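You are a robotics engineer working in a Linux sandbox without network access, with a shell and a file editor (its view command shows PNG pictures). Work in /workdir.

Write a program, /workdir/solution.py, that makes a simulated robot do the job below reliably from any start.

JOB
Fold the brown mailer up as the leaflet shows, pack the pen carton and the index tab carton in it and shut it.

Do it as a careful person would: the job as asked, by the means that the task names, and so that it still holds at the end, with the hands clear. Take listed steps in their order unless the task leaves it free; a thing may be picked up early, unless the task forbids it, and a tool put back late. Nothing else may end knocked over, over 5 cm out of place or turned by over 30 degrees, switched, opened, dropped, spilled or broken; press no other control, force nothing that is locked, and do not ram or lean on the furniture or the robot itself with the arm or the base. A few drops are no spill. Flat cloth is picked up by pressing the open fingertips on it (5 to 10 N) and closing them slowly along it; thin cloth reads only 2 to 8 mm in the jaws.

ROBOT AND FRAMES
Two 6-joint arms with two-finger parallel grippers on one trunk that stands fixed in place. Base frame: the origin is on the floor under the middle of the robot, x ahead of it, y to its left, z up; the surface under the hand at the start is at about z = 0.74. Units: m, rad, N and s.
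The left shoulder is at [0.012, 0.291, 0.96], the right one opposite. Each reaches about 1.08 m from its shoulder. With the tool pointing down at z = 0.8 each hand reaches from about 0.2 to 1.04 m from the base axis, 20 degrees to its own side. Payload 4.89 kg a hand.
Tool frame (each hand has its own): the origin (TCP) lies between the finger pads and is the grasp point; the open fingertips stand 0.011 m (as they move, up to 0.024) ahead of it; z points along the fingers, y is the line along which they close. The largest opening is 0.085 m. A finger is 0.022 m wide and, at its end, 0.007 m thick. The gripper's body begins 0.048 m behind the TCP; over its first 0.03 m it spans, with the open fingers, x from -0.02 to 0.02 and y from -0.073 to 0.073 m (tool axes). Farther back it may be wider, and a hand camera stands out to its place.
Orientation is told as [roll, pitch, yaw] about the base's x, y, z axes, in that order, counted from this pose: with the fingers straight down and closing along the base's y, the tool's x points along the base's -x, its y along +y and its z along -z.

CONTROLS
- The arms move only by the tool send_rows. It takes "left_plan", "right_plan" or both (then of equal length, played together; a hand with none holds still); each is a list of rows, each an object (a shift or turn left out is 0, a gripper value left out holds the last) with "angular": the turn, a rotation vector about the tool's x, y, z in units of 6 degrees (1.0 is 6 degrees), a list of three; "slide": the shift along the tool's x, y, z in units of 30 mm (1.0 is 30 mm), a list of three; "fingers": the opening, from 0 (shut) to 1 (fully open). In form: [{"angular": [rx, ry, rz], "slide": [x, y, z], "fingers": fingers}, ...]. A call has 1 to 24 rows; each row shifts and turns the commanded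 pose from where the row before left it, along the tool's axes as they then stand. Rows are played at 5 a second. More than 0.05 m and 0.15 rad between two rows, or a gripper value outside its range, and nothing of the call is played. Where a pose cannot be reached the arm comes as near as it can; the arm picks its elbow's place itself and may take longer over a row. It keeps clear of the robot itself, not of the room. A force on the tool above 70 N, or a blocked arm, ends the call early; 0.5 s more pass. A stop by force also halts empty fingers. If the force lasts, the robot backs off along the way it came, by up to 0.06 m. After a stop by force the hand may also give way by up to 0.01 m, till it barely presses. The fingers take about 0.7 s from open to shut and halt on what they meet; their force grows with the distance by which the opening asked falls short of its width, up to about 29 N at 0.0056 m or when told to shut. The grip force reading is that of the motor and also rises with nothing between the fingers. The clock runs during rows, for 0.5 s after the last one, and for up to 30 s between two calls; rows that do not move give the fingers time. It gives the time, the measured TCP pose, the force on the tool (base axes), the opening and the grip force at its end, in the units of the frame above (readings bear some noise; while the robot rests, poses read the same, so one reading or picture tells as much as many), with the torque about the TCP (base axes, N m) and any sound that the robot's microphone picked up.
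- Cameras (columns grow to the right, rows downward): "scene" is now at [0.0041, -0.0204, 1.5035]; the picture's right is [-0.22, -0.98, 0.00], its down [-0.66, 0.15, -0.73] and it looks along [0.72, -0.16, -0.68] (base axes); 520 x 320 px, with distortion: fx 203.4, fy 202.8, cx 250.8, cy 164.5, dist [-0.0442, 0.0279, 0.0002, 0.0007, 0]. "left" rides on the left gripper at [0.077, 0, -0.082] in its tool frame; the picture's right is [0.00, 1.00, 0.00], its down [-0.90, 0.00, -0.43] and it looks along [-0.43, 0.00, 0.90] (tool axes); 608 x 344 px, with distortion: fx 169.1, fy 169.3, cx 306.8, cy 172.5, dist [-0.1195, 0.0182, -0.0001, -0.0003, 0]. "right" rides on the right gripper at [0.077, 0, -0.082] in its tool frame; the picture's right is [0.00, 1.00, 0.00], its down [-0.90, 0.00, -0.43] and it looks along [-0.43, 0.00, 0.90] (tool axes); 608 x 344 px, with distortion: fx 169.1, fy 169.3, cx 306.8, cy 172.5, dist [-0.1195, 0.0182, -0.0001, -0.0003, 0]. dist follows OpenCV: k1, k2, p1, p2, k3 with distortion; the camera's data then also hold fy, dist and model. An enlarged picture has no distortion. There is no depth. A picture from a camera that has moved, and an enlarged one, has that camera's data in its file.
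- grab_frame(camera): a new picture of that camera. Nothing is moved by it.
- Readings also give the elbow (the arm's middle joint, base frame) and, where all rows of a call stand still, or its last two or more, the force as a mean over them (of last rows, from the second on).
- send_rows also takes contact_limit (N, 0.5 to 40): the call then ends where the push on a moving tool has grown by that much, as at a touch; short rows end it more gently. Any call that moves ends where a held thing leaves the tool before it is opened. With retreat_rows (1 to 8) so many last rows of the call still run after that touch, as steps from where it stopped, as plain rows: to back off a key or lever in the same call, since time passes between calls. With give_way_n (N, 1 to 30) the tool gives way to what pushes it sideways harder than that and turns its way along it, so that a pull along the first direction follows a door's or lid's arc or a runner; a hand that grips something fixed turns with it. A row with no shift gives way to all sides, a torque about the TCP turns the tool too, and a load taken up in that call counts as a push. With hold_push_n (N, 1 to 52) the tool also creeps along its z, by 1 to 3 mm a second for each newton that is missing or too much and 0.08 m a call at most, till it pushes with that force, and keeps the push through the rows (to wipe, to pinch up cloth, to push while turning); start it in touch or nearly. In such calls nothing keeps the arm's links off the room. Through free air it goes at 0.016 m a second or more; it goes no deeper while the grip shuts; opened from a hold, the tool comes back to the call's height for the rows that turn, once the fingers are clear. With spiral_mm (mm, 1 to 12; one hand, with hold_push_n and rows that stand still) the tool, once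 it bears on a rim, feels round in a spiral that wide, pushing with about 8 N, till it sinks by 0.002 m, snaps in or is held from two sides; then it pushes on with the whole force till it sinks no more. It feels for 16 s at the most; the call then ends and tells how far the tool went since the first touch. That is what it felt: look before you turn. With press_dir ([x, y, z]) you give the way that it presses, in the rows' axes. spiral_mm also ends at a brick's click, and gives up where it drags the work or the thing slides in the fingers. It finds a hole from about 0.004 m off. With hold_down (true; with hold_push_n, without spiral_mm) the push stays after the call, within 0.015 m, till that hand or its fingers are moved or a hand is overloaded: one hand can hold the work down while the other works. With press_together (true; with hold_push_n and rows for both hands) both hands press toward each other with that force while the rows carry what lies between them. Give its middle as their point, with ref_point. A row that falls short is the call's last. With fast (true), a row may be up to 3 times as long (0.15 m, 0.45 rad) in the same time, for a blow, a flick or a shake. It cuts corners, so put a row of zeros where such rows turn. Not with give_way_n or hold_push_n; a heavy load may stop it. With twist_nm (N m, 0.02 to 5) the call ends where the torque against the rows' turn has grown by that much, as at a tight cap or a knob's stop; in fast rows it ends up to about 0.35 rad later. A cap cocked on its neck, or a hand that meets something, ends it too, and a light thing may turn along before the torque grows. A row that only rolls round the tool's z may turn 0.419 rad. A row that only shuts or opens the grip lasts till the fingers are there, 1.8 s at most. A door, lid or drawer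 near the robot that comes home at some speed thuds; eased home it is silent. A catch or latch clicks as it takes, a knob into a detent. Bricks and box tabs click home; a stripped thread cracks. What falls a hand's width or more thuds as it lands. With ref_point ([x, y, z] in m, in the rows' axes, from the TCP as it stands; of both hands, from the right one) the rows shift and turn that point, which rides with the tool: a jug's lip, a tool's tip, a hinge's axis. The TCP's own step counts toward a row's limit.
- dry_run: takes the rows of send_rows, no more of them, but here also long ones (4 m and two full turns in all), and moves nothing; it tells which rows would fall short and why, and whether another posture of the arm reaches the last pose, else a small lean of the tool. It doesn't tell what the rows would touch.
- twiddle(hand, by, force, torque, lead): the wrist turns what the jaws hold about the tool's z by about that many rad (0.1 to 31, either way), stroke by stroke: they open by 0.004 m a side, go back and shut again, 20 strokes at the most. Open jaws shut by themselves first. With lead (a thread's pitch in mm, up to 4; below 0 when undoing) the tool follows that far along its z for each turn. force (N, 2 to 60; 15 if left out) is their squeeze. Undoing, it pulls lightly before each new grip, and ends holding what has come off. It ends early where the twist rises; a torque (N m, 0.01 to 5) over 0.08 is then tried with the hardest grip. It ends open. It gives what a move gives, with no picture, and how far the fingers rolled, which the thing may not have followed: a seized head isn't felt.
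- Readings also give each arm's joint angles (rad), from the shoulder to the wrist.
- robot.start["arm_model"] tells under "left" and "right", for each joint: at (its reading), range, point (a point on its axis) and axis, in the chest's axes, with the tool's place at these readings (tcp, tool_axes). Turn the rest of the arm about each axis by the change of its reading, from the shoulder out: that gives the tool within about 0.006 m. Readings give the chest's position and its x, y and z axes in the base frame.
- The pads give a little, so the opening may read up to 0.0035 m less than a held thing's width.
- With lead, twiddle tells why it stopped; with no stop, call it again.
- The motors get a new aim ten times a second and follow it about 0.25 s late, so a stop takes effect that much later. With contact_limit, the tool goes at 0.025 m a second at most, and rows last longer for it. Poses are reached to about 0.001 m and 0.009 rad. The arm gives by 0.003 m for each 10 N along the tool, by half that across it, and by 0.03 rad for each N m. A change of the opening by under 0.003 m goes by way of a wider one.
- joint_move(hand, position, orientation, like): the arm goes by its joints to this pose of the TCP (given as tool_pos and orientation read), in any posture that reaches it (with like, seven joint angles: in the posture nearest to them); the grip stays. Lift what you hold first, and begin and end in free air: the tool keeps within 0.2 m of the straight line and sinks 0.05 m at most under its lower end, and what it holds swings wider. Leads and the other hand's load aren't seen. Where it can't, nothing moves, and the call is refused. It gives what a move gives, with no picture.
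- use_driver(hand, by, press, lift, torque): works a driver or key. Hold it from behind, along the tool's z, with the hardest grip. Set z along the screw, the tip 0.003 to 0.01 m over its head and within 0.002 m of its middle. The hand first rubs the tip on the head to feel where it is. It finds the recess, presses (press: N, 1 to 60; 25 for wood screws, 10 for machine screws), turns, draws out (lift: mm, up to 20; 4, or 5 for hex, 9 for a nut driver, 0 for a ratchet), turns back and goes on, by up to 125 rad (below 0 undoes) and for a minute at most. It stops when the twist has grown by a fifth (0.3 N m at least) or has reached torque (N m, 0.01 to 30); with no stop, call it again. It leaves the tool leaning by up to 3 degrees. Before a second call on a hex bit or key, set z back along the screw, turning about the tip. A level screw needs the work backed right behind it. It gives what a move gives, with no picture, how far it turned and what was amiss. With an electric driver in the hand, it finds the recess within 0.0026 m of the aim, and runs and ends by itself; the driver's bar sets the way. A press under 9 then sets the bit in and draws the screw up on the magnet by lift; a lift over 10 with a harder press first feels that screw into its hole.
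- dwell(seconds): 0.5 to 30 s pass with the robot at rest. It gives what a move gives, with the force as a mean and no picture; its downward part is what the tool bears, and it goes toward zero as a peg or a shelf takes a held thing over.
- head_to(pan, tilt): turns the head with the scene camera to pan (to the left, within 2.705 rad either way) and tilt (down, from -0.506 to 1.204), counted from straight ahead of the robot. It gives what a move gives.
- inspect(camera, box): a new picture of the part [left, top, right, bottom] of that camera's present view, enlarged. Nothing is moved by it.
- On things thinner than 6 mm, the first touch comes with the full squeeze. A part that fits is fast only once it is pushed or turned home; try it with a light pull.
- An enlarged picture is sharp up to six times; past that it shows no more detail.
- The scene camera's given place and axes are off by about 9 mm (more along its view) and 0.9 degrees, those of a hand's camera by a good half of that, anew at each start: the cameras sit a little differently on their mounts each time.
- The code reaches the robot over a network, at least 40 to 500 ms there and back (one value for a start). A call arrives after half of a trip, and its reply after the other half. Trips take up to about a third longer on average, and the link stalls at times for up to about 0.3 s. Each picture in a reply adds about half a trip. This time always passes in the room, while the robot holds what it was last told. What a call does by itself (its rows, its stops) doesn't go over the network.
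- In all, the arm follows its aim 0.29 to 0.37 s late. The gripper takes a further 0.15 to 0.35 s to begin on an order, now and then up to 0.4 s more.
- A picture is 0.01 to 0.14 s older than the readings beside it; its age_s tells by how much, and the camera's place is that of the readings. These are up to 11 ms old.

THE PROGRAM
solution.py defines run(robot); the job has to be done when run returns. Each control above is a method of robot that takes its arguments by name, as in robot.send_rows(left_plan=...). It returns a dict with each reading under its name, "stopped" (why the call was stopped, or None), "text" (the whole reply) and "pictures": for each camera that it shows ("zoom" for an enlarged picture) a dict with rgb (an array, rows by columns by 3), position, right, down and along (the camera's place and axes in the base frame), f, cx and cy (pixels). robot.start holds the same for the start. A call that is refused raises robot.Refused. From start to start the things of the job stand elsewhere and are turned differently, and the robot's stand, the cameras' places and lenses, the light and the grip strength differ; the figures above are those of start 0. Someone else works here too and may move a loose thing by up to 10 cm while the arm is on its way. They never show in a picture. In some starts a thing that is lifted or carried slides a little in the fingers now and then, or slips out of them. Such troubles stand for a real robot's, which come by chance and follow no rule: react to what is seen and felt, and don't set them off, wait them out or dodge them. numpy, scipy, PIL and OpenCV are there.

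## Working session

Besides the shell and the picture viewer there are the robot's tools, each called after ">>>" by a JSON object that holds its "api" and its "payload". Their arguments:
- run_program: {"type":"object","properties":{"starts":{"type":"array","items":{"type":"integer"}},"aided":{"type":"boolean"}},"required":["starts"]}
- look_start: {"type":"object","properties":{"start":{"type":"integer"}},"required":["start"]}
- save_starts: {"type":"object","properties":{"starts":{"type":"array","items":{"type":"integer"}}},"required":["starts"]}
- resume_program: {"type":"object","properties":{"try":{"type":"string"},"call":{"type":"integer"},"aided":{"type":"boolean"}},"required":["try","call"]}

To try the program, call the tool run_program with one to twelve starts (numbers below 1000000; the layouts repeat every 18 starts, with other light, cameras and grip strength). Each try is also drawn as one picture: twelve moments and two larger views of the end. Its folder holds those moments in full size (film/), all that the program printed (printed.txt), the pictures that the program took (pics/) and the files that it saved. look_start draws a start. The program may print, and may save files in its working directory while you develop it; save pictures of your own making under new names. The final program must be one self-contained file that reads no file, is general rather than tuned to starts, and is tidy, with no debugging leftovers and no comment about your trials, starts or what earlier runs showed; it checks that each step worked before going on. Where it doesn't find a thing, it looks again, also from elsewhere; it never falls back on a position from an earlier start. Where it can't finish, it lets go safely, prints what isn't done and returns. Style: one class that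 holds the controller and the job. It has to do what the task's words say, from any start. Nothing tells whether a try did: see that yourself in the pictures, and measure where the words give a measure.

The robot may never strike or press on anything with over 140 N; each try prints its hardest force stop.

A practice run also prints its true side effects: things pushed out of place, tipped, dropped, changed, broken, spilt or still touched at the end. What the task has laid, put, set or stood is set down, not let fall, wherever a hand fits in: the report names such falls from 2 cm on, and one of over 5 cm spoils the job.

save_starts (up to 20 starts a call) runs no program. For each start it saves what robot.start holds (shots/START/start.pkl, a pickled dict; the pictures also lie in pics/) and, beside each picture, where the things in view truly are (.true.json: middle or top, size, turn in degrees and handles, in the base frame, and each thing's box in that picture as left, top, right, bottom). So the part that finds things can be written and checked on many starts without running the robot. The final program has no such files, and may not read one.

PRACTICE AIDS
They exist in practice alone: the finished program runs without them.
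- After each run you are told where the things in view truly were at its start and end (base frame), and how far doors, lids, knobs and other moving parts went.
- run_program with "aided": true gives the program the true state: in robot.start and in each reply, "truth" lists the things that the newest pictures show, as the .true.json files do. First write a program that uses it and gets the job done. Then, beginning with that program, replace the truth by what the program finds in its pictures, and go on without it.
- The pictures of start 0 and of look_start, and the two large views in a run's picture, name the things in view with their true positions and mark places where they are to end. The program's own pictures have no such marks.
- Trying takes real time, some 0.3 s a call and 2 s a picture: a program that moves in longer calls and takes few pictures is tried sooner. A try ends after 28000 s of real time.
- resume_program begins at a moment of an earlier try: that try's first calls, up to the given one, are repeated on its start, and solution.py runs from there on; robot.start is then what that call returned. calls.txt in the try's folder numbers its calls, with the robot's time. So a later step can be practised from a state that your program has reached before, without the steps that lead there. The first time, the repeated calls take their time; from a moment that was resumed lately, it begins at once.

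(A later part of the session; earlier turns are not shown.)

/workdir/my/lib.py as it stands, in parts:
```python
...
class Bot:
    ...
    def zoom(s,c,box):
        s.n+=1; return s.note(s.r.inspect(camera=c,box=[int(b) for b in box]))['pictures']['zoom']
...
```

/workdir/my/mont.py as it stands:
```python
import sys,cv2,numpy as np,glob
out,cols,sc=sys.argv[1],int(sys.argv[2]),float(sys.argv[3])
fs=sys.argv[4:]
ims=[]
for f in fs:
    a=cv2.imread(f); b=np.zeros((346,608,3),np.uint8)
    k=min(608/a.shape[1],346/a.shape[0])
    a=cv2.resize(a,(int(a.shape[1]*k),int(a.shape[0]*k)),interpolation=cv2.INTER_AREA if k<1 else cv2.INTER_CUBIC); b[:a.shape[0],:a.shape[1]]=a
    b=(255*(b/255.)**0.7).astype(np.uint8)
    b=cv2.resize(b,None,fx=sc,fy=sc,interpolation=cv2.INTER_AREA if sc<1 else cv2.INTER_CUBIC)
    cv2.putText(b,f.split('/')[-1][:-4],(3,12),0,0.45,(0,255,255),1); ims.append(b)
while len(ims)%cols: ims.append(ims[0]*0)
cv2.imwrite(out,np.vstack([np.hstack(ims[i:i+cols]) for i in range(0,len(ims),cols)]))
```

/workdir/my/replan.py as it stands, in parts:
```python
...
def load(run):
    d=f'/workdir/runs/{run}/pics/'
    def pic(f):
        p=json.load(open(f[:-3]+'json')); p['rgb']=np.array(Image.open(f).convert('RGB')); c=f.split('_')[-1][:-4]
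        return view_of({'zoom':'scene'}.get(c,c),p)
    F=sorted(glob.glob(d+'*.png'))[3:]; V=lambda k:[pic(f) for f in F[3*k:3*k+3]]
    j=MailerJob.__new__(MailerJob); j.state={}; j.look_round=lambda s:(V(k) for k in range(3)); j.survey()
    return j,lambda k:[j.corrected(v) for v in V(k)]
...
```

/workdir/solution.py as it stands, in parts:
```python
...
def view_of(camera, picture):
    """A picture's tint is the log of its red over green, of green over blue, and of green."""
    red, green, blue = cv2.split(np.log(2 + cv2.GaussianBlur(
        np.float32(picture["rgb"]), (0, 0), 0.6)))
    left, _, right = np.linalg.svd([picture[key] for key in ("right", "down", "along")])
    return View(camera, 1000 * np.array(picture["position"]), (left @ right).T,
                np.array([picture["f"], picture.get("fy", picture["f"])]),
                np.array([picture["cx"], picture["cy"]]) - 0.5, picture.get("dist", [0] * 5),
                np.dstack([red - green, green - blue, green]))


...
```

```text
truly, at the start (base frame, m): brown mailer middle [0.798, -0.484, 0.741], turned -21.0 degrees; pen carton middle [0.942, -0.133, 0.749], turned -63.0 degrees; brown mailer inside top [0.799, -0.48, 0.743], turned -21.0 degrees; index tab carton middle [0.656, -0.248, 0.749], turned 139.0 degrees; figure six block middle [0.68, 0.082, 0.765], turned -93.0 degrees; figure three block middle [0.79, 0.057, 0.765], turned -85.0 degrees; figure two block middle [0.67, 0.172, 0.765], turned -84.0 degrees; grooved post middle [0.9, 0.049, 0.798], turned -180.0 degrees; grooved post middle [0.9, 0.101, 0.798], turned -180.0 degrees; post holder middle [0.9, 0.075, 0.755], turned -90.0 degrees; word block middle [0.67, 0.282, 0.765], turned -92.0 degrees; brown mailer left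 inner wall middle [0.62, -0.415, 0.741], turned to 0.0 degrees (shut 90.0, open 0.0); brown mailer left wall top middle [0.651, -0.427, 0.741], turned to 0.0 degrees (shut 90.0, open 0.0); brown mailer left front ear middle [0.662, -0.52, 0.741], turned to -0.0 degrees (shut 90.0, open 0.0); brown mailer left lid wing middle [0.762, -0.29, 0.741], turned to 0.0 degrees (shut 90.0, open 0.0); brown mailer left outer wall middle [0.683, -0.439, 0.741], turned to -0.0 degrees (shut 90.0, open 0.0)
truly, at the end (base frame, m): brown mailer middle [0.648, -0.241, 0.741], turned -91.0 degrees; brown mailer left wall top middle [0.651, -0.151, 0.803], turned to 80.8 degrees (shut 90.0, open 0.0); brown mailer right wall top middle [0.646, -0.331, 0.803], turned to 82.1 degrees (shut 90.0, open 0.0); figure six block middle [0.68, 0.082, 0.765], turned -93.0 degrees; brown mailer left outer wall middle [0.651, -0.148, 0.772], turned to 89.6 degrees (shut 90.0, open 0.0); brown mailer right outer wall middle [0.646, -0.335, 0.772], turned to 89.6 degrees (shut 90.0, open 0.0); brown mailer left inner wall middle [0.651, -0.155, 0.774], turned to 98.4 degrees (shut 90.0, open 0.0); brown mailer left lid wing middle [0.657, -0.159, 0.778], turned to 89.2 degrees (shut 90.0, open 0.0); brown mailer right inner wall middle [0.646, -0.328, 0.773], turned to 97.1 degrees (shut 90.0, open 0.0); brown mailer left front ear middle [0.619, -0.15, 0.772], turned to 89.4 degrees (shut 90.0, open 0.0); figure three block middle [0.79, 0.057, 0.765], turned -85.0 degrees; brown mailer lid middle [0.654, -0.241, 0.8], turned to 96.1 degrees (shut 90.0, open 0.0); figure two block middle [0.67, 0.172, 0.765], turned -84.0 degrees; brown mailer tuck flap middle [0.6, -0.24, 0.771], turned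 to 82.9 degrees (shut 90.0, open 0.0); brown mailer front wall middle [0.593, -0.24, 0.772], turned to 86.8 degrees (shut 90.0, open 0.0); brown mailer back wall middle [0.704, -0.243, 0.772], turned to 86.4 degrees (shut 90.0, open 0.0)
truly, parts that move: brown mailer left inner wall turns from 90 (shut) to 0 (open) degrees: 0 at the start, 0 to 110.7 on the way, 98.4 at the end; brown mailer left wall top turns from 90 (shut) to 0 (open) degrees: 0 at the start, 0 to 96.2 on the way, 80.8 at the end; brown mailer left front ear turns from 90 (shut) to 0 (open) degrees: -0 at the start, -0 to 149.6 on the way, 89.4 at the end; brown mailer left lid wing turns from 90 (shut) to 0 (open) degrees: 0 at the start, 0 to 172 on the way, 89.2 at the end; brown mailer left outer wall turns from 90 (shut) to 0 (open) degrees: -0 at the start, -0 to 90.4 on the way, 89.6 at the end; brown mailer lid turns from 90 (shut) to 0 (open) degrees: -0 at the start, -0.3 to 96.1 on the way, 96.1 at the end; brown mailer back wall turns from 90 (shut) to 0 (open) degrees: -0 at the start, -0 to 146.8 on the way, 86.4 at the end; brown mailer left back ear turns from 90 (shut) to 0 (open) degrees: 0 at the start, -27.9 to 162.9 on the way, 89.4 at the end

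start 56: the program ran to its end; ended at 674 s after 378 calls; force stops 0; side effects: none; picture: runs/066_start56/film.png
truly, at the start (base frame, m): brown mailer middle [0.828, -0.207, 0.741], turned 178.0 degrees; pen carton middle [0.671, 0.025, 0.749], turned 74.0 degrees; brown mailer inside top [0.828, -0.211, 0.743], turned 178.0 degrees; index tab carton middle [0.845, 0.051, 0.749], turned -134.0 degrees; figure six block middle [0.68, 0.182, 0.765], turned -93.0 degrees; figure two block middle [0.67, 0.272, 0.765], turned -84.0 degrees; brown mailer right lid wing middle [0.719, -0.372, 0.741], turned to 0.0 degrees (shut 90.0, open 0.0); brown mailer right back ear middle [0.712, -0.287, 0.741], turned to 0.0 degrees (shut 90.0, open 0.0); brown mailer right inner wall middle [0.637, -0.202, 0.741], turned to 0.0 degrees (shut 90.0, open 0.0); brown mailer right wall top middle [0.67, -0.203, 0.741], turned to 0.0 degrees (shut 90.0, open 0.0); figure three block middle [0.79, 0.157, 0.765], turned -85.0 degrees; brown mailer right outer wall middle [0.704, -0.204, 0.741], turned to -0.0 degrees (shut 90.0, open 0.0); word block middle [0.67, 0.382, 0.765], turned -92.0 degrees; brown mailer lid middle [0.823, -0.375, 0.741], turned to -0.0 degrees (shut 90.0, open 0.0); brown mailer back wall middle [0.826, -0.292, 0.741], turned to -0.0 degrees (shut 90.0, open 0.0); brown mailer tuck flap middle [0.821, -0.454, 0.741], turned to -0.0 degrees (shut 90.0, open 0.0)
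truly, at the end (base frame, m): brown mailer right wall top middle [0.647, -0.328, 0.803], turned to 82.5 degrees (shut 90.0, open 0.0); brown mailer left wall top middle [0.654, -0.147, 0.803], turned to 80.4 degrees (shut 90.0, open 0.0); brown mailer right outer wall middle [0.647, -0.331, 0.772], turned to 89.6 degrees (shut 90.0, open 0.0); brown mailer left outer wall middle [0.654, -0.144, 0.772], turned to 89.6 degrees (shut 90.0, open 0.0); brown mailer left inner wall middle [0.654, -0.151, 0.774], turned to 98.8 degrees (shut 90.0, open 0.0); brown mailer right inner wall middle [0.647, -0.324, 0.773], turned to 96.8 degrees (shut 90.0, open 0.0); brown mailer left lid wing middle [0.654, -0.155, 0.778], turned to 89.1 degrees (shut 90.0, open 0.0); brown mailer left front ear middle [0.621, -0.146, 0.772], turned to 89.5 degrees (shut 90.0, open 0.0); brown mailer lid middle [0.65, -0.238, 0.8], turned to 91.2 degrees (shut 90.0, open 0.0); figure six block middle [0.68, 0.182, 0.765], turned -93.0 degrees; brown mailer back wall middle [0.703, -0.24, 0.772], turned to 91.3 degrees (shut 90.0, open 0.0); brown mailer tuck flap middle [0.599, -0.236, 0.771], turned to 88.3 degrees (shut 90.0, open 0.0); brown mailer front wall middle [0.594, -0.235, 0.772], turned to 85.7 degrees (shut 90.0, open 0.0); figure three block middle [0.79, 0.157, 0.765], turned -85.0 degrees; grooved post middle [0.9, 0.149, 0.798], turned -180.0 degrees; figure two block middle [0.67, 0.272, 0.765], turned -84.0 degrees
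truly, parts that move: brown mailer right lid wing turns from 90 (shut) to 0 (open) degrees: 0 at the start, -0.4 to 172 on the way, 89.2 at the end; brown mailer right back ear turns from 90 (shut) to 0 (open) degrees: 0 at the start, -27 to 157.5 on the way, 89.5 at the end; brown mailer right inner wall turns from 90 (shut) to 0 (open) degrees: 0 at the start, 0 to 108.1 on the way, 96.8 at the end; brown mailer right wall top turns from 90 (shut) to 0 (open) degrees: 0 at the start, -0.1 to 96.8 on the way, 82.5 at the end; brown mailer right outer wall turns from 90 (shut) to 0 (open) degrees: -0 at the start, -0 to 90.3 on the way, 89.6 at the end; brown mailer lid turns from 90 (shut) to 0 (open) degrees: -0 at the start, -2.2 to 91.3 on the way, 91.2 at the end; brown mailer back wall turns from 90 (shut) to 0 (open) degrees: -0 at the start, -0.2 to 146.1 on the way, 91.3 at the end; brown mailer tuck flap turns from 90 (shut) to 0 (open) degrees: -0 at the start, -0 to 114.4 on the way, 88.3 at the end

start 57: the program ran to its end; ended at 606 s after 371 calls; force stops 0; side effects: none; picture: runs/066_start57/film.png
truly, at the start (base frame, m): brown mailer middle [0.783, -0.368, 0.741], turned -124.0 degrees; pen carton middle [0.744, -0.121, 0.749], turned 89.0 degrees; brown mailer inside top [0.786, -0.37, 0.743], turned -124.0 degrees; index tab carton middle [0.963, -0.04, 0.749], turned 151.0 degrees; figure six block middle [0.73, 0.182, 0.765], turned -93.0 degrees; brown mailer right front ear middle [0.65, -0.416, 0.741], turned to -0.0 degrees (shut 90.0, open 0.0); figure two block middle [0.72, 0.272, 0.765], turned -84.0 degrees; brown mailer front wall middle [0.713, -0.321, 0.741], turned to 0.0 degrees (shut 90.0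, open 0.0); brown mailer right wall top middle [0.694, -0.499, 0.741], turned to 0.0 degrees (shut 90.0, open 0.0); brown mailer right outer wall middle [0.713, -0.471, 0.741], turned to -0.0 degrees (shut 90.0, open 0.0); brown mailer right inner wall middle [0.676, -0.526, 0.741], turned to 0.0 degrees (shut 90.0, open 0.0); figure three block middle [0.84, 0.157, 0.765], turned -85.0 degrees; brown mailer right back ear middle [0.788, -0.509, 0.741], turned to 0.0 degrees (shut 90.0, open 0.0); word block middle [0.72, 0.382, 0.765], turned -92.0 degrees; brown mailer left front ear middle [0.778, -0.227, 0.741], turned to -0.0 degrees (shut 90.0, open 0.0); brown mailer back wall middle [0.853, -0.415, 0.741], turned to -0.0 degrees (shut 90.0, open 0.0)
truly, at the end (base frame, m): brown mailer middle [0.693, -0.198, 0.741], turned -92.0 degrees; brown mailer left wall top middle [0.696, -0.108, 0.803], turned to 80.7 degrees (shut 90.0, open 0.0); brown mailer right wall top middle [0.69, -0.288, 0.803], turned to 82.3 degrees (shut 90.0, open 0.0); brown mailer right outer wall middle [0.69, -0.291, 0.772], turned to 89.6 degrees (shut 90.0, open 0.0); brown mailer left outer wall middle [0.696, -0.104, 0.772], turned to 89.6 degrees (shut 90.0, open 0.0); brown mailer left inner wall middle [0.696, -0.112, 0.774], turned to 98.5 degrees (shut 90.0, open 0.0); brown mailer right inner wall middle [0.69, -0.284, 0.773], turned to 97.0 degrees (shut 90.0, open 0.0); brown mailer left front ear middle [0.662, -0.107, 0.773], turned to 89.4 degrees (shut 90.0, open 0.0); brown mailer left lid wing middle [0.697, -0.116, 0.778], turned to 90.2 degrees (shut 90.0, open 0.0); brown mailer right front ear middle [0.656, -0.287, 0.773], turned to 89.4 degrees (shut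 90.0, open 0.0); figure six block middle [0.73, 0.182, 0.765], turned -93.0 degrees; figure three block middle [0.84, 0.157, 0.765], turned -85.0 degrees; brown mailer lid middle [0.693, -0.198, 0.8], turned to 91.2 degrees (shut 90.0, open 0.0); brown mailer back wall middle [0.746, -0.2, 0.772], turned to 91.3 degrees (shut 90.0, open 0.0); brown mailer tuck flap middle [0.641, -0.196, 0.771], turned to 88.2 degrees (shut 90.0, open 0.0); brown mailer front wall middle [0.635, -0.196, 0.771], turned to 83.0 degrees (shut 90.0, open 0.0)
truly, parts that move: brown mailer right front ear turns from 90 (shut) to 0 (open) degrees: -0 at the start, -0 to 154 on the way, 89.4 at the end; brown mailer front wall turns from 90 (shut) to 0 (open) degrees: 0 at the start, -0.2 to 103.3 on the way, 83 at the end; brown mailer right wall top turns from 90 (shut) to 0 (open) degrees: 0 at the start, 0 to 98.2 on the way, 82.3 at the end; brown mailer right outer wall turns from 90 (shut) to 0 (open) degrees: -0 at the start, -0 to 90.1 on the way, 89.6 at the end; brown mailer right inner wall turns from 90 (shut) to 0 (open) degrees: 0 at the start, 0 to 109.9 on the way, 97 at the end; brown mailer right back ear turns from 90 (shut) to 0 (open) degrees: 0 at the start, -27.9 to 156.9 on the way, 89.5 at the end; brown mailer left front ear turns from 90 (shut) to 0 (open) degrees: -0 at the start, -0 to 157.6 on the way, 89.4 at the end; brown mailer back wall turns from 90 (shut) to 0 (open) degrees: -0 at the start, -0 to 146.8 on the way, 91.3 at the end

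start 65: the program ran to its end; ended at 660 s after 354 calls; force stops 0; side effects: none; picture: runs/066_start65/film.png
truly, at the start (base frame, m): brown mailer middle [0.783, -0.419, 0.741], turned -51.0 degrees; pen carton middle [0.778, -0.088, 0.749], turned 3.0 degrees; brown mailer inside top [0.786, -0.416, 0.743], turned -51.0 degrees; index tab carton middle [0.933, -0.111, 0.749], turned 23.0 degrees; figure six block middle [0.68, 0.082, 0.765], turned -93.0 degrees; brown mailer left front ear middle [0.647, -0.382, 0.741], turned to -0.0 degrees (shut 90.0, open 0.0); figure two block middle [0.67, 0.172, 0.765], turned -84.0 degrees; brown mailer left inner wall middle [0.663, -0.27, 0.741], turned to 0.0 degrees (shut 90.0, open 0.0); brown mailer left wall top middle [0.684, -0.296, 0.741], turned to 0.0 degrees (shut 90.0, open 0.0); brown mailer left outer wall middle [0.705, -0.322, 0.741], turned to -0.0 degrees (shut 90.0, open 0.0); figure three block middle [0.79, 0.057, 0.765], turned -85.0 degrees; brown mailer front wall middle [0.718, -0.472, 0.741], turned to 0.0 degrees (shut 90.0, open 0.0); word block middle [0.67, 0.282, 0.765], turned -92.0 degrees; brown mailer left back ear middle [0.776, -0.278, 0.741], turned to 0.0 degrees (shut 90.0, open 0.0); grooved post middle [0.9, 0.049, 0.798], turned -180.0 degrees; grooved post middle [0.9, 0.101, 0.798], turned -180.0 degrees
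truly, at the end (base frame, m): brown mailer middle [0.643, -0.24, 0.741], turned -91.0 degrees; brown mailer right wall top middle [0.642, -0.33, 0.803], turned to 79.4 degrees (shut 90.0, open 0.0); brown mailer left wall top middle [0.645, -0.149, 0.803], turned to 79.6 degrees (shut 90.0, open 0.0); figure six block middle [0.68, 0.082, 0.765], turned -93.0 degrees; brown mailer right outer wall middle [0.642, -0.333, 0.772], turned to 89.6 degrees (shut 90.0, open 0.0); brown mailer left outer wall middle [0.645, -0.146, 0.772], turned to 89.6 degrees (shut 90.0, open 0.0); brown mailer right inner wall middle [0.642, -0.326, 0.774], turned to 99.9 degrees (shut 90.0, open 0.0); brown mailer right front ear middle [0.608, -0.329, 0.773], turned to 89.4 degrees (shut 90.0, open 0.0); brown mailer left inner wall middle [0.645, -0.153, 0.774], turned to 99.6 degrees (shut 90.0, open 0.0); brown mailer left front ear middle [0.611, -0.149, 0.773], turned to 89.4 degrees (shut 90.0, open 0.0); brown mailer left lid wing middle [0.646, -0.158, 0.778], turned to 91.7 degrees (shut 90.0, open 0.0); figure three block middle [0.79, 0.057, 0.765], turned -85.0 degrees; figure two block middle [0.67, 0.172, 0.765], turned -84.0 degrees; brown mailer lid middle [0.644, -0.24, 0.8], turned to 91.2 degrees (shut 90.0, open 0.0); brown mailer back wall middle [0.697, -0.24, 0.772], turned to 91.2 degrees (shut 90.0, open 0.0); brown mailer tuck flap middle [0.592, -0.239, 0.771], turned to 88.2 degrees (shut 90.0, open 0.0)
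truly, parts that move: brown mailer left front ear turns from 90 (shut) to 0 (open) degrees: -0 at the start, -0 to 150.5 on the way, 89.4 at the end; brown mailer left inner wall turns from 90 (shut) to 0 (open) degrees: 0 at the start, 0 to 104.7 on the way, 99.6 at the end; brown mailer left wall top turns from 90 (shut) to 0 (open) degrees: 0 at the start, 0 to 91.1 on the way, 79.6 at the end; brown mailer left outer wall turns from 90 (shut) to 0 (open) degrees: -0 at the start, -0 to 90.1 on the way, 89.6 at the end; brown mailer front wall turns from 90 (shut) to 0 (open) degrees: 0 at the start, -1.5 to 103.8 on the way, 83 at the end; brown mailer left back ear turns from 90 (shut) to 0 (open) degrees: 0 at the start, -27.9 to 166.7 on the way, 90.4 at the end; brown mailer back wall turns from 90 (shut) to 0 (open) degrees: -0 at the start, -0.1 to 147 on the way, 91.2 at the end; brown mailer lid turns from 90 (shut) to 0 (open) degrees: -0 at the start, -1.9 to 91.3 on the way, 91.2 at the end
```

```bash
cd /workdir && wc -c runs/066_*/printed.txt; cmp solution.py runs/066_start44/solution.py && echo same; python - <<'E'
import glob,json,cv2,numpy as np
tiles=[]
for d in sorted(glob.glob('runs/066_*')):
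    z=sorted(glob.glob(d+'/pics/*zoom.png'))[-1]
    end=cv2.imread(z); h,w=end.shape[:2]
    end=cv2.resize(end[h//2-75:h//2+105,w//2-130:w//2+130],(312,216))
    pick=None
    for f in sorted(glob.glob(d+'/pics/*right.json')):
        j=json.load(open(f)); a=np.array(j['along']); p=j['position']
        if a[2]<-0.85 and a[0]>0.35 and p[2]<1.0: pick=f
    im=cv2.imread(pick[:-4]+'png')[20:250,138:470]
    t=np.hstack([cv2.resize(im,(312,216)),end]); cv2.putText(t,d[-7:],(4,16),0,0.55,(0,255,255),2); tiles.append(t)
cv2.imwrite('/tmp/final12.png',np.vstack([np.hstack(tiles[i:i+2]) for i in range(0,12,2)]))
E
```

```text
0 runs/066_start44/printed.txt
0 runs/066_start48/printed.txt
0 runs/066_start49/printed.txt
0 runs/066_start50/printed.txt
0 runs/066_start51/printed.txt
0 runs/066_start52/printed.txt
0 runs/066_start53/printed.txt
0 runs/066_start54/printed.txt
0 runs/066_start55/printed.txt
0 runs/066_start56/printed.txt
0 runs/066_start57/printed.txt
0 runs/066_start65/printed.txt
0 total
same
```

View /tmp/final12.png

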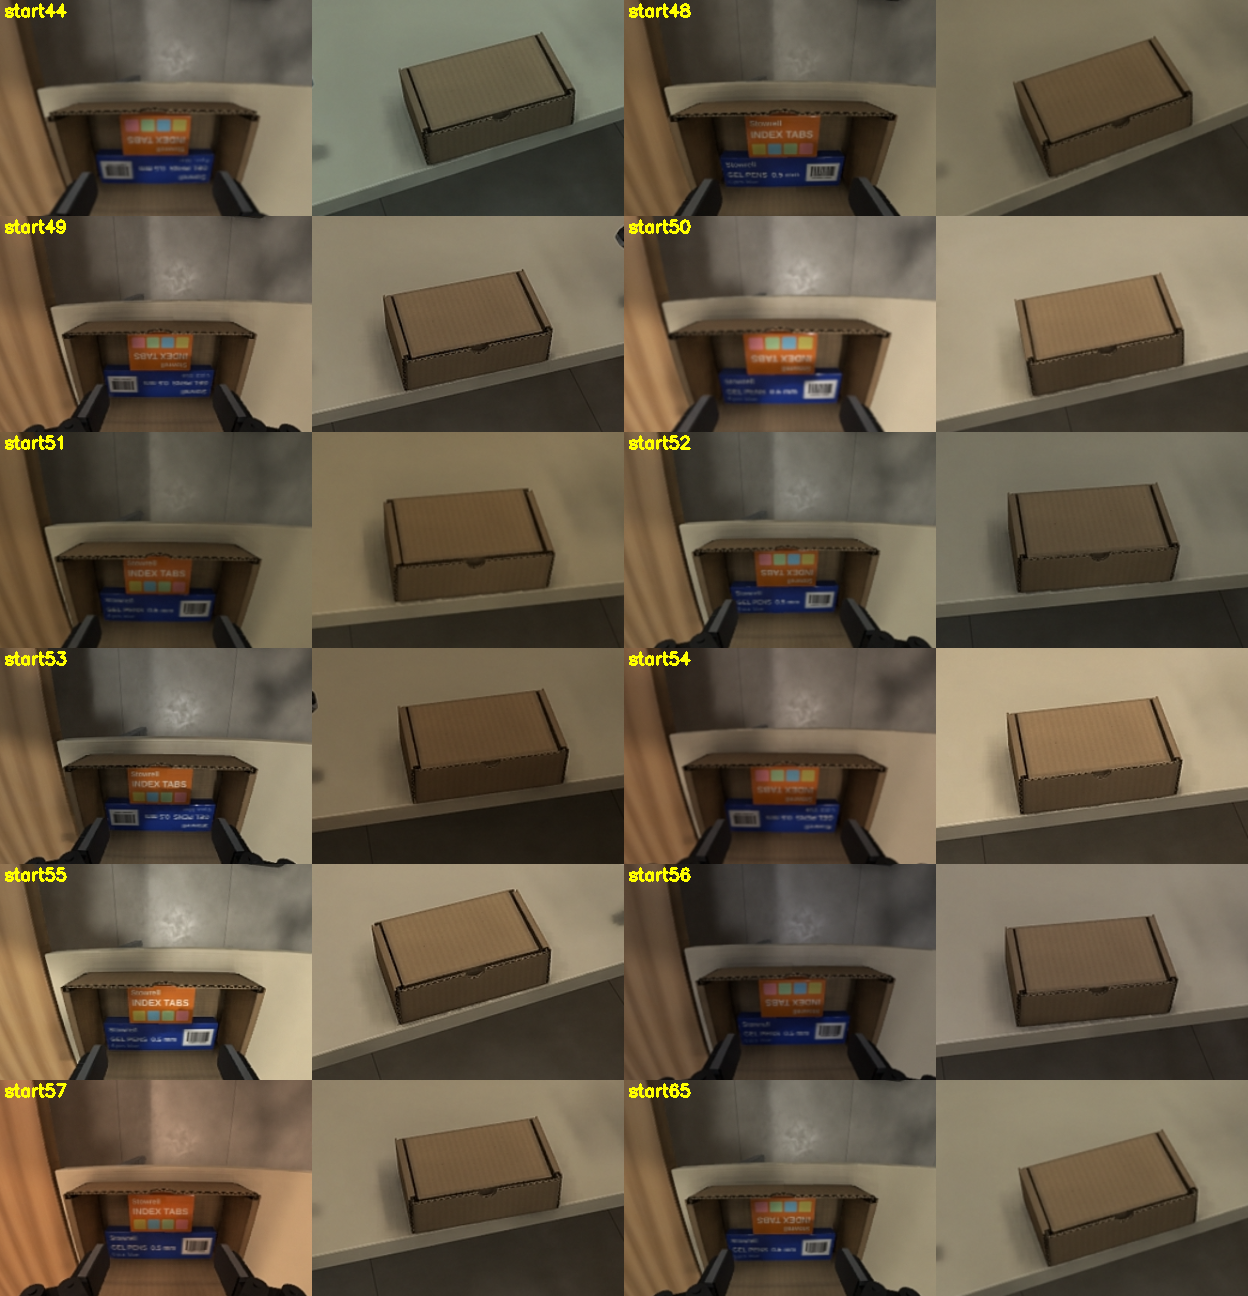

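>>> {"api": "run_program", "payload": {"starts": [58,59,60,61,63,64]}}

```text
start 58: the program ran to its end; ended at 646 s after 368 calls; force stops 0; side effects: none; picture: runs/067_start58/film.png
truly, at the start (base frame, m): brown mailer middle [0.796, -0.406, 0.741], turned -74.0 degrees; pen carton middle [0.823, -0.06, 0.749], turned -136.0 degrees; brown mailer inside top [0.8, -0.405, 0.743], turned -74.0 degrees; index tab carton middle [0.941, -0.034, 0.749], turned -101.0 degrees; brown mailer right front ear middle [0.748, -0.538, 0.741], turned to -0.0 degrees (shut 90.0, open 0.0); brown mailer front wall middle [0.715, -0.429, 0.741], turned to -0.0 degrees (shut 90.0, open 0.0); brown mailer left front ear middle [0.685, -0.319, 0.741], turned to -0.0 degrees (shut 90.0, open 0.0); brown mailer right outer wall middle [0.83, -0.525, 0.741], turned to -0.0 degrees (shut 90.0, open 0.0); brown mailer right wall top middle [0.84, -0.557, 0.741], turned to 0.0 degrees (shut 90.0, open 0.0); figure eight block middle [0.765, 0.392, 0.765], turned -95.0 degrees; brown mailer right inner wall middle [0.849, -0.589, 0.741], turned to 0.0 degrees (shut 90.0, open 0.0)
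truly, at the end (base frame, m): brown mailer middle [0.745, -0.137, 0.741], turned -90.0 degrees; figure six block middle [0.78, 0.082, 0.765], turned -93.0 degrees; brown mailer right wall top middle [0.745, -0.228, 0.803], turned to 81.3 degrees (shut 90.0, open 0.0); brown mailer left wall top middle [0.746, -0.047, 0.803], turned to 80.8 degrees (shut 90.0, open 0.0); figure two block middle [0.77, 0.172, 0.765], turned -84.0 degrees; brown mailer right outer wall middle [0.745, -0.231, 0.772], turned to 89.6 degrees (shut 90.0, open 0.0); brown mailer left outer wall middle [0.746, -0.044, 0.772], turned to 89.6 degrees (shut 90.0, open 0.0); brown mailer right inner wall middle [0.745, -0.224, 0.774], turned to 97.9 degrees (shut 90.0, open 0.0); brown mailer right front ear middle [0.711, -0.227, 0.773], turned to 89.7 degrees (shut 90.0, open 0.0); brown mailer left inner wall middle [0.746, -0.051, 0.774], turned to 98.4 degrees (shut 90.0, open 0.0); brown mailer left front ear middle [0.712, -0.047, 0.773], turned to 89.8 degrees (shut 90.0, open 0.0); brown mailer left lid wing middle [0.747, -0.056, 0.778], turned to 90.5 degrees (shut 90.0, open 0.0); figure three block middle [0.89, 0.057, 0.765], turned -85.0 degrees; brown mailer lid middle [0.746, -0.137, 0.8], turned to 91.3 degrees (shut 90.0, open 0.0); word block middle [0.77, 0.282, 0.765], turned -92.0 degrees; brown mailer back wall middle [0.799, -0.138, 0.772], turned to 91.2 degrees (shut 90.0, open 0.0)
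truly, parts that move: brown mailer right front ear turns from 90 (shut) to 0 (open) degrees: -0 at the start, -0 to 150.9 on the way, 89.7 at the end; brown mailer front wall turns from 90 (shut) to 0 (open) degrees: -0 at the start, -0.2 to 103.6 on the way, 82.9 at the end; brown mailer left front ear turns from 90 (shut) to 0 (open) degrees: -0 at the start, -0 to 158.5 on the way, 89.8 at the end; brown mailer right outer wall turns from 90 (shut) to 0 (open) degrees: -0 at the start, -0 to 90.1 on the way, 89.6 at the end; brown mailer right wall top turns from 90 (shut) to 0 (open) degrees: 0 at the start, -0.1 to 97.9 on the way, 81.3 at the end; brown mailer right inner wall turns from 90 (shut) to 0 (open) degrees: 0 at the start, 0 to 109.9 on the way, 97.9 at the end; brown mailer left back ear turns from 90 (shut) to 0 (open) degrees: 0 at the start, -34.1 to 164 on the way, 89.5 at the end; brown mailer back wall turns from 90 (shut) to 0 (open) degrees: -0 at the start, -0 to 148.4 on the way, 91.2 at the end

start 59: the program ran to its end; ended at 626 s after 378 calls; force stops 0; side effects: none; picture: runs/067_start59/film.png
truly, at the start (base frame, m): brown mailer middle [0.814, -0.382, 0.741], turned -82.0 degrees; pen carton middle [0.851, -0.066, 0.749], turned 43.0 degrees; brown mailer inside top [0.818, -0.382, 0.743], turned -82.0 degrees; index tab carton middle [1.039, -0.155, 0.749], turned -86.0 degrees; brown mailer front wall middle [0.73, -0.394, 0.741], turned to 0.0 degrees (shut 90.0, open 0.0); brown mailer left front ear middle [0.715, -0.281, 0.741], turned to -0.0 degrees (shut 90.0, open 0.0); figure six block middle [0.78, 0.082, 0.765], turned -93.0 degrees; brown mailer right front ear middle [0.747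, -0.506, 0.741], turned to -0.0 degrees (shut 90.0, open 0.0); figure two block middle [0.77, 0.172, 0.765], turned -84.0 degrees; brown mailer left outer wall middle [0.796, -0.26, 0.741], turned to -0.0 degrees (shut 90.0, open 0.0); brown mailer left wall top middle [0.792, -0.226, 0.741], turned to 0.0 degrees (shut 90.0, open 0.0); brown mailer left inner wall middle [0.787, -0.193, 0.741], turned to 0.0 degrees (shut 90.0, open 0.0)
truly, at the end (base frame, m): brown mailer middle [0.743, -0.141, 0.741], turned -91.0 degrees; figure six block middle [0.78, 0.082, 0.765], turned -93.0 degrees; brown mailer left wall top middle [0.744, -0.051, 0.803], turned to 79.4 degrees (shut 90.0, open 0.0); brown mailer right wall top middle [0.742, -0.231, 0.803], turned to 83.4 degrees (shut 90.0, open 0.0); figure two block middle [0.77, 0.172, 0.765], turned -84.0 degrees; brown mailer left outer wall middle [0.744, -0.047, 0.772], turned to 89.6 degrees (shut 90.0, open 0.0); brown mailer right outer wall middle [0.742, -0.234, 0.772], turned to 89.6 degrees (shut 90.0, open 0.0); brown mailer left inner wall middle [0.744, -0.054, 0.774], turned to 99.8 degrees (shut 90.0, open 0.0); brown mailer left front ear middle [0.712, -0.05, 0.772], turned to 89.5 degrees (shut 90.0, open 0.0); brown mailer left lid wing middle [0.745, -0.059, 0.778], turned to 91.2 degrees (shut 90.0, open 0.0); brown mailer right inner wall middle [0.742, -0.227, 0.773], turned to 95.9 degrees (shut 90.0, open 0.0); figure three block middle [0.89, 0.057, 0.765], turned -85.0 degrees; brown mailer lid middle [0.743, -0.141, 0.8], turned to 91.2 degrees (shut 90.0, open 0.0); word block middle [0.77, 0.282, 0.765], turned -92.0 degrees; brown mailer tuck flap middle [0.692, -0.14, 0.771],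 turned to 88.3 degrees (shut 90.0, open 0.0); brown mailer front wall middle [0.687, -0.14, 0.772], turned to 85.9 degrees (shut 90.0, open 0.0)
truly, parts that move: brown mailer front wall turns from 90 (shut) to 0 (open) degrees: 0 at the start, -0.2 to 103.4 on the way, 85.9 at the end; brown mailer left front ear turns from 90 (shut) to 0 (open) degrees: -0 at the start, -0 to 158 on the way, 89.5 at the end; brown mailer right front ear turns from 90 (shut) to 0 (open) degrees: -0 at the start, -0 to 154.5 on the way, 89.4 at the end; brown mailer left outer wall turns from 90 (shut) to 0 (open) degrees: -0 at the start, -0 to 90.4 on the way, 89.6 at the end; brown mailer left wall top turns from 90 (shut) to 0 (open) degrees: 0 at the start, 0 to 90.9 on the way, 79.4 at the end; brown mailer left inner wall turns from 90 (shut) to 0 (open) degrees: 0 at the start, 0 to 110.2 on the way, 99.8 at the end; brown mailer back wall turns from 90 (shut) to 0 (open) degrees: -0 at the start, -0.1 to 146.7 on the way, 91.3 at the end; brown mailer left back ear turns from 90 (shut) to 0 (open) degrees: 0 at the start, -27.9 to 161.1 on the way, 90.5 at the end

start 60: the program ran to its end; ended at 300 s after 152 calls; force stops 0; side effects: none; picture: runs/067_start60/film.png
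truly, at the start (base frame, m): brown mailer middle [0.731, -0.361, 0.741], turned -108.0 degrees; pen carton middle [0.706, 0.004, 0.749], turned 69.0 degrees; brown mailer inside top [0.735, -0.362, 0.743], turned -108.0 degrees; index tab carton middle [0.96, -0.091, 0.749], turned 155.0 degrees; figure six block middle [0.68, 0.182, 0.765], turned -93.0 degrees; figure three block middle [0.79, 0.157, 0.765], turned -85.0 degrees; figure two block middle [0.67, 0.272, 0.765], turned -84.0 degrees; grooved post middle [0.9, 0.149, 0.798], turned -180.0 degrees; brown mailer right inner wall middle [0.672, -0.542, 0.741], turned to 0.0 degrees (shut 90.0, open 0.0); brown mailer right front ear middle [0.617, -0.443, 0.741], turned to -0.0 degrees (shut 90.0, open 0.0); brown mailer right wall top middle [0.682, -0.511, 0.741], turned to 0.0 degrees (shut 90.0, open 0.0); brown mailer right outer wall middle [0.692, -0.478, 0.741], turned to -0.0 degrees (shut 90.0, open 0.0); grooved post middle [0.9, 0.201, 0.798], turned -180.0 degrees; post holder middle [0.9, 0.175, 0.755], turned -90.0 degrees; brown mailer right back ear middle [0.775, -0.494, 0.741], turned to 0.0 degrees (shut 90.0, open 0.0); brown mailer left inner wall middle [0.79, -0.179, 0.741], turned to 0.0 degrees (shut 90.0, open 0.0)
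truly, at the end (base frame, m): brown mailer middle [0.632, -0.319, 0.741], turned -111.0 degrees; pen carton middle [0.706, 0.004, 0.749], turned 69.0 degrees; brown mailer inside top [0.635, -0.32, 0.743], turned -111.0 degrees; index tab carton middle [0.96, -0.091, 0.749], turned 155.0 degrees; brown mailer right inner wall middle [0.593, -0.417, 0.808], turned to 73.3 degrees (shut 90.0, open 0.0); brown mailer right front ear middle [0.554, -0.386, 0.779], turned to 87.0 degrees (shut 90.0, open 0.0); brown mailer right wall top middle [0.583, -0.442, 0.793], turned to 32.1 degrees (shut 90.0, open 0.0); brown mailer left front ear middle [0.609, -0.188, 0.767], turned to 0.2 degrees (shut 90.0, open 0.0); brown mailer right outer wall middle [0.591, -0.424, 0.765], turned to 51.2 degrees (shut 90.0, open 0.0); brown mailer right back ear middle [0.636, -0.42, 0.777], turned to 83.7 degrees (shut 90.0, open 0.0); brown mailer front wall middle [0.567, -0.294, 0.768], turned to 60.2 degrees (shut 90.0, open 0.0); brown mailer right lid wing middle [0.674, -0.447, 0.851], turned to 16.3 degrees (shut 90.0, open 0.0); brown mailer left outer wall middle [0.677, -0.203, 0.742], turned to 0.2 degrees (shut 90.0, open 0.0); brown mailer left wall top middle [0.689, -0.172, 0.742], turned to 0.0 degrees (shut 90.0, open 0.0); brown mailer left inner wall middle [0.701, -0.141, 0.742], turned to -0.0 degrees (shut 90.0, open 0.0); brown mailer left lid wing middle [0.755, -0.255, 0.849], turned to 0.1 degrees (shut 90.0, open 0.0)
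truly, parts that move: brown mailer right inner wall turns from 90 (shut) to 0 (open) degrees: 0 at the start, 0 to 123 on the way, 73.3 at the end; brown mailer right front ear turns from 90 (shut) to 0 (open) degrees: -0 at the start, -0 to 156.1 on the way, 87 at the end; brown mailer right wall top turns from 90 (shut) to 0 (open) degrees: 0 at the start, 0 to 66 on the way, 32.1 at the end; brown mailer right outer wall turns from 90 (shut) to 0 (open) degrees: -0 at the start, -0 to 90.4 on the way, 51.2 at the end; brown mailer right back ear turns from 90 (shut) to 0 (open) degrees: 0 at the start, -27.9 to 157.3 on the way, 83.7 at the end; brown mailer left inner wall turns from 90 (shut) to 0 (open) degrees: 0 at the start, 0 to 0 on the way, -0 at the end; brown mailer back wall turns from 90 (shut) to 0 (open) degrees: -0 at the start, -0.1 to 146.9 on the way, 68.8 at the end; brown mailer left back ear turns from 90 (shut) to 0 (open) degrees: 0 at the start, -27.9 to 0.1 on the way, -10.2 at the end
Stopped: the right wall hasn't clicked home. Not done: folding the side walls, packing the cartons, folding the lid's flaps, shutting the lid.

start 61: the program ran to its end; ended at 634 s after 383 calls; force stops 0; side effects: none; picture: runs/067_start61/film.png
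truly, at the start (base frame, m): brown mailer middle [0.734, -0.425, 0.741], turned -121.0 degrees; pen carton middle [0.722, -0.1, 0.749], turned 128.0 degrees; brown mailer inside top [0.738, -0.427, 0.743], turned -121.0 degrees; index tab carton middle [0.894, -0.056, 0.749], turned 4.0 degrees; brown mailer right front ear middle [0.605, -0.48, 0.741], turned to -0.0 degrees (shut 90.0, open 0.0); brown mailer right inner wall middle [0.636, -0.589, 0.741], turned to 0.0 degrees (shut 90.0, open 0.0); brown mailer right wall top middle [0.653, -0.561, 0.741], turned to 0.0 degrees (shut 90.0, open 0.0); brown mailer right outer wall middle [0.671, -0.532, 0.741], turned to -0.0 degrees (shut 90.0, open 0.0); brown mailer front wall middle [0.662, -0.382, 0.741], turned to 0.0 degrees (shut 90.0, open 0.0); figure six block middle [0.68, 0.182, 0.765], turned -93.0 degrees; brown mailer right back ear middle [0.747, -0.566, 0.741], turned to 0.0 degrees (shut 90.0, open 0.0); figure two block middle [0.67, 0.272, 0.765], turned -84.0 degrees; figure three block middle [0.79, 0.157, 0.765], turned -85.0 degrees; brown mailer left front ear middle [0.722, -0.285, 0.741], turned to -0.0 degrees (shut 90.0, open 0.0); brown mailer back wall middle [0.807, -0.469, 0.741], turned to -0.0 degrees (shut 90.0, open 0.0); brown mailer right lid wing middle [0.824, -0.601, 0.741], turned to 0.0 degrees (shut 90.0, open 0.0)
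truly, at the end (base frame, m): brown mailer right wall top middle [0.647, -0.332, 0.803], turned to 76.9 degrees (shut 90.0, open 0.0); brown mailer left wall top middle [0.65, -0.152, 0.803], turned to 78.8 degrees (shut 90.0, open 0.0); brown mailer right outer wall middle [0.647, -0.336, 0.772], turned to 89.7 degrees (shut 90.0, open 0.0); brown mailer left outer wall middle [0.65, -0.149, 0.772], turned to 89.6 degrees (shut 90.0, open 0.0); brown mailer right inner wall middle [0.647, -0.328, 0.774], turned to 102.3 degrees (shut 90.0, open 0.0); brown mailer right front ear middle [0.613, -0.332, 0.773], turned to 89.5 degrees (shut 90.0, open 0.0); brown mailer left inner wall middle [0.65, -0.156, 0.774], turned to 100.4 degrees (shut 90.0, open 0.0); brown mailer left front ear middle [0.616, -0.151, 0.773], turned to 89.5 degrees (shut 90.0, open 0.0); brown mailer left lid wing middle [0.651, -0.161, 0.778], turned to 91.8 degrees (shut 90.0, open 0.0); brown mailer lid middle [0.649, -0.242, 0.8], turned to 91.3 degrees (shut 90.0, open 0.0); figure six block middle [0.68, 0.182, 0.765], turned -93.0 degrees; brown mailer back wall middle [0.702, -0.243, 0.772], turned to 91.2 degrees (shut 90.0, open 0.0); brown mailer tuck flap middle [0.597, -0.241, 0.771], turned to 88.1 degrees (shut 90.0, open 0.0); brown mailer front wall middle [0.591, -0.241, 0.771], turned to 82.8 degrees (shut 90.0, open 0.0); figure three block middle [0.79, 0.157, 0.765], turned -85.0 degrees; grooved post middle [0.9, 0.149, 0.798], turned -180.0 degrees
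truly, parts that move: brown mailer right front ear turns from 90 (shut) to 0 (open) degrees: -0 at the start, -0 to 157.8 on the way, 89.5 at the end; brown mailer right inner wall turns from 90 (shut) to 0 (open) degrees: 0 at the start, 0 to 110.7 on the way, 102.3 at the end; brown mailer right wall top turns from 90 (shut) to 0 (open) degrees: 0 at the start, 0 to 80.5 on the way, 76.9 at the end; brown mailer right outer wall turns from 90 (shut) to 0 (open) degrees: -0 at the start, -0 to 90.1 on the way, 89.7 at the end; brown mailer front wall turns from 90 (shut) to 0 (open) degrees: 0 at the start, -0.5 to 103.6 on the way, 82.8 at the end; brown mailer right back ear turns from 90 (shut) to 0 (open) degrees: 0 at the start, -35.1 to 158.6 on the way, 89.5 at the end; brown mailer left front ear turns from 90 (shut) to 0 (open) degrees: -0 at the start, -0 to 151 on the way, 89.5 at the end; brown mailer back wall turns from 90 (shut) to 0 (open) degrees: -0 at the start, -0 to 148.6 on the way, 91.2 at the end

start 63: the program ran to its end; ended at 597 s after 375 calls; force stops 0; side effects: none; picture: runs/067_start63/film.png
truly, at the start (base frame, m): brown mailer middle [0.771, -0.453, 0.741], turned -67.0 degrees; pen carton middle [0.667, -0.097, 0.749], turned 83.0 degrees; brown mailer inside top [0.775, -0.452, 0.743], turned -67.0 degrees; index tab carton middle [0.771, -0.098, 0.749], turned 117.0 degrees; figure six block middle [0.68, 0.082, 0.765], turned -93.0 degrees; figure two block middle [0.67, 0.172, 0.765], turned -84.0 degrees; figure three block middle [0.79, 0.057, 0.765], turned -85.0 degrees; brown mailer left front ear middle [0.65, -0.382, 0.741], turned to -0.0 degrees (shut 90.0, open 0.0); word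 block middle [0.67, 0.282, 0.765], turned -92.0 degrees; grooved post middle [0.9, 0.049, 0.798], turned -180.0 degrees; grooved post middle [0.9, 0.101, 0.798], turned -180.0 degrees; brown mailer front wall middle [0.694, -0.486, 0.741], turned to 0.0 degrees (shut 90.0, open 0.0); post holder middle [0.9, 0.075, 0.755], turned -90.0 degrees; brown mailer left outer wall middle [0.722, -0.339, 0.741], turned to -0.0 degrees (shut 90.0, open 0.0); brown mailer left wall top middle [0.709, -0.308, 0.741], turned to 0.0 degrees (shut 90.0, open 0.0); sign foot middle [0.8, 0.28, 0.771], turned -90.0 degrees
truly, at the end (base frame, m): brown mailer middle [0.648, -0.243, 0.741], turned -91.0 degrees; brown mailer right wall top middle [0.647, -0.333, 0.803], turned to 79.1 degrees (shut 90.0, open 0.0); brown mailer left wall top middle [0.649, -0.153, 0.803], turned to 78.4 degrees (shut 90.0, open 0.0); figure six block middle [0.68, 0.082, 0.765], turned -93.0 degrees; brown mailer right outer wall middle [0.647, -0.337, 0.772], turned to 89.6 degrees (shut 90.0, open 0.0); brown mailer left outer wall middle [0.649, -0.15, 0.772], turned to 89.6 degrees (shut 90.0, open 0.0); brown mailer right inner wall middle [0.647, -0.33, 0.774], turned to 100.1 degrees (shut 90.0, open 0.0); brown mailer right front ear middle [0.614, -0.333, 0.773], turned to 89.4 degrees (shut 90.0, open 0.0); brown mailer left inner wall middle [0.649, -0.157, 0.774], turned to 100.8 degrees (shut 90.0, open 0.0); brown mailer left front ear middle [0.616, -0.153, 0.773], turned to 89.4 degrees (shut 90.0, open 0.0); brown mailer left lid wing middle [0.652, -0.161, 0.778], turned to 89.5 degrees (shut 90.0, open 0.0); figure three block middle [0.79, 0.057, 0.765], turned -85.0 degrees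; figure two block middle [0.67, 0.172, 0.765], turned -84.0 degrees; brown mailer lid middle [0.651, -0.243, 0.8], turned to 93.3 degrees (shut 90.0, open 0.0); brown mailer tuck flap middle [0.598, -0.243, 0.771], turned to 85.9 degrees (shut 90.0, open 0.0); brown mailer back wall middle [0.703, -0.244, 0.772], turned to 89.2 degrees (shut 90.0, open 0.0)
truly, parts that move: brown mailer left front ear turns from 90 (shut) to 0 (open) degrees: -0 at the start, -0 to 156.9 on the way, 89.4 at the end; brown mailer front wall turns from 90 (shut) to 0 (open) degrees: 0 at the start, -0.4 to 103.6 on the way, 84.7 at the end; brown mailer left outer wall turns from 90 (shut) to 0 (open) degrees: -0 at the start, -0 to 90.2 on the way, 89.6 at the end; brown mailer left wall top turns from 90 (shut) to 0 (open) degrees: 0 at the start, 0 to 88.5 on the way, 78.4 at the end; brown mailer left back ear turns from 90 (shut) to 0 (open) degrees: 0 at the start, -27.9 to 161 on the way, 89.5 at the end; brown mailer left lid wing turns from 90 (shut) to 0 (open) degrees: 0 at the start, -0.2 to 172 on the way, 89.5 at the end; brown mailer back wall turns from 90 (shut) to 0 (open) degrees: -0 at the start, -0.1 to 147 on the way, 89.2 at the end; brown mailer lid turns from 90 (shut) to 0 (open) degrees: -0 at the start, -1.9 to 93.4 on the way, 93.3 at the end

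start 64: the program ran to its end; ended at 565 s after 358 calls; force stops 0; side effects: none; picture: runs/067_start64/film.png
truly, at the start (base frame, m): brown mailer middle [0.781, -0.334, 0.741], turned -85.0 degrees; pen carton middle [0.694, -0.056, 0.749], turned -141.0 degrees; brown mailer inside top [0.785, -0.333, 0.743], turned -85.0 degrees; index tab carton middle [0.869, -0.022, 0.749], turned -90.0 degrees; brown mailer right front ear middle [0.707, -0.454, 0.741], turned to -0.0 degrees (shut 90.0, open 0.0); figure six block middle [0.68, 0.132, 0.765], turned -93.0 degrees; brown mailer right inner wall middle [0.796, -0.524, 0.741], turned to 0.0 degrees (shut 90.0, open 0.0); brown mailer right wall top middle [0.793, -0.491, 0.741], turned to 0.0 degrees (shut 90.0, open 0.0); brown mailer right outer wall middle [0.79, -0.457, 0.741], turned to -0.0 degrees (shut 90.0, open 0.0); brown mailer front wall middle [0.697, -0.34, 0.741], turned to 0.0 degrees (shut 90.0, open 0.0); figure two block middle [0.67, 0.222, 0.765], turned -84.0 degrees; figure three block middle [0.79, 0.107, 0.765], turned -85.0 degrees; brown mailer right back ear middle [0.872, -0.44, 0.741], turned to 0.0 degrees (shut 90.0, open 0.0); word block middle [0.67, 0.332, 0.765], turned -92.0 degrees; brown mailer left front ear middle [0.689, -0.227, 0.741], turned to -0.0 degrees (shut 90.0, open 0.0); brown mailer back wall middle [0.865, -0.327, 0.741], turned to -0.0 degrees (shut 90.0, open 0.0)
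truly, at the end (base frame, m): brown mailer middle [0.649, -0.244, 0.741], turned -91.0 degrees; brown mailer left wall top middle [0.652, -0.154, 0.803], turned to 80.4 degrees (shut 90.0, open 0.0); brown mailer right wall top middle [0.647, -0.334, 0.803], turned to 83.9 degrees (shut 90.0, open 0.0); brown mailer left outer wall middle [0.652, -0.15, 0.772], turned to 89.6 degrees (shut 90.0, open 0.0); brown mailer right outer wall middle [0.647, -0.337, 0.772], turned to 89.5 degrees (shut 90.0, open 0.0); brown mailer left inner wall middle [0.651, -0.158, 0.774], turned to 98.8 degrees (shut 90.0, open 0.0); brown mailer left lid wing middle [0.658, -0.162, 0.778], turned to 90.4 degrees (shut 90.0, open 0.0); brown mailer left front ear middle [0.618, -0.153, 0.773], turned to 89.4 degrees (shut 90.0, open 0.0); brown mailer right inner wall middle [0.647, -0.33, 0.773], turned to 95.4 degrees (shut 90.0, open 0.0); brown mailer right front ear middle [0.613, -0.333, 0.773], turned to 89.4 degrees (shut 90.0, open 0.0); figure six block middle [0.68, 0.132, 0.765], turned -93.0 degrees; figure three block middle [0.79, 0.107, 0.765], turned -85.0 degrees; brown mailer lid middle [0.655, -0.244, 0.8], turned to 96.7 degrees (shut 90.0, open 0.0); brown mailer tuck flap middle [0.601, -0.243, 0.771], turned to 82.1 degrees (shut 90.0, open 0.0); brown mailer back wall middle [0.706, -0.245, 0.772], turned to 85.8 degrees (shut 90.0, open 0.0); brown mailer front wall middle [0.592, -0.243, 0.772], turned to 83.2 degrees (shut 90.0, open 0.0)
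truly, parts that move: brown mailer right front ear turns from 90 (shut) to 0 (open) degrees: -0 at the start, -0 to 152.9 on the way, 89.4 at the end; brown mailer right inner wall turns from 90 (shut) to 0 (open) degrees: 0 at the start, 0 to 98.9 on the way, 95.4 at the end; brown mailer right wall top turns from 90 (shut) to 0 (open) degrees: 0 at the start, 0 to 94.3 on the way, 83.9 at the end; brown mailer right outer wall turns from 90 (shut) to 0 (open) degrees: -0 at the start, -0 to 90 on the way, 89.5 at the end; brown mailer front wall turns from 90 (shut) to 0 (open) degrees: 0 at the start, -0.3 to 102.8 on the way, 83.2 at the end; brown mailer right back ear turns from 90 (shut) to 0 (open) degrees: 0 at the start, -32.5 to 158 on the way, 89.4 at the end; brown mailer left front ear turns from 90 (shut) to 0 (open) degrees: -0 at the start, -0 to 154.3 on the way, 89.4 at the end; brown mailer back wall turns from 90 (shut) to 0 (open) degrees: -0 at the start, -0.1 to 148 on the way, 85.8 at the end
```

```bash
cd /workdir; sed -n 95,152p runs/067_start60/calls.txt | awk '{printf "%s:%s:%s ", $1,$2,substr($4,1,4)}'; echo; ls runs/067_start60/pics | tail -6; ls runs/067_start60/film; python my/mont.py /tmp/m.png 2 1 $(ls runs/067_start60/pics/*.png | tail -3)
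```

```text
95:153.5:send 96:154.5:send 97:155.6:send 98:156.8:dwel 99:157.0:grab 100:157.2:grab 101:157.4:insp 102:162.1:send 103:170.7:dwel 104:171.9:send 105:173.0:dwel 106:173.4:grab 107:173.6:grab 108:173.9:insp 109:179.0:send 110:183.6:dwel 111:185.6:send 112:190.0:send 113:192.7:dwel 114:194.6:send 115:196.8:send 116:199.1:send 117:200.3:send 118:201.4:dwel 119:201.6:grab 120:201.8:grab 121:202.1:insp 122:206.3:send 123:207.9:send 124:212.3:send 125:215.1:send 126:218.3:send 127:220.1:send 128:221.7:send 129:223.4:send 130:224.9:send 131:230.6:dwel 132:233.2:send 133:238.3:send 134:240.5:send 135:242.7:send 136:248.3:dwel 137:250.1:send 138:255.3:send 139:257.5:send 140:259.6:send 141:265.3:dwel 142:267.9:send 143:273.1:send 144:275.2:send 145:277.4:send 146:283.1:dwel 147:285.1:send 148:290.3:send 149:292.1:send 150:295.0:send 151:296.8:send 152:299.6:send 
143_left.json
143_left.png
144_right.json
144_right.png
145_zoom.json
145_zoom.png
00_0s.png
01_26s.png
02_43s.png
03_59s.png
04_76s.png
05_98s.png
06_115s.png
07_151s.png
08_184s.png
09_218s.png
10_265s.png
11_300s.png
```

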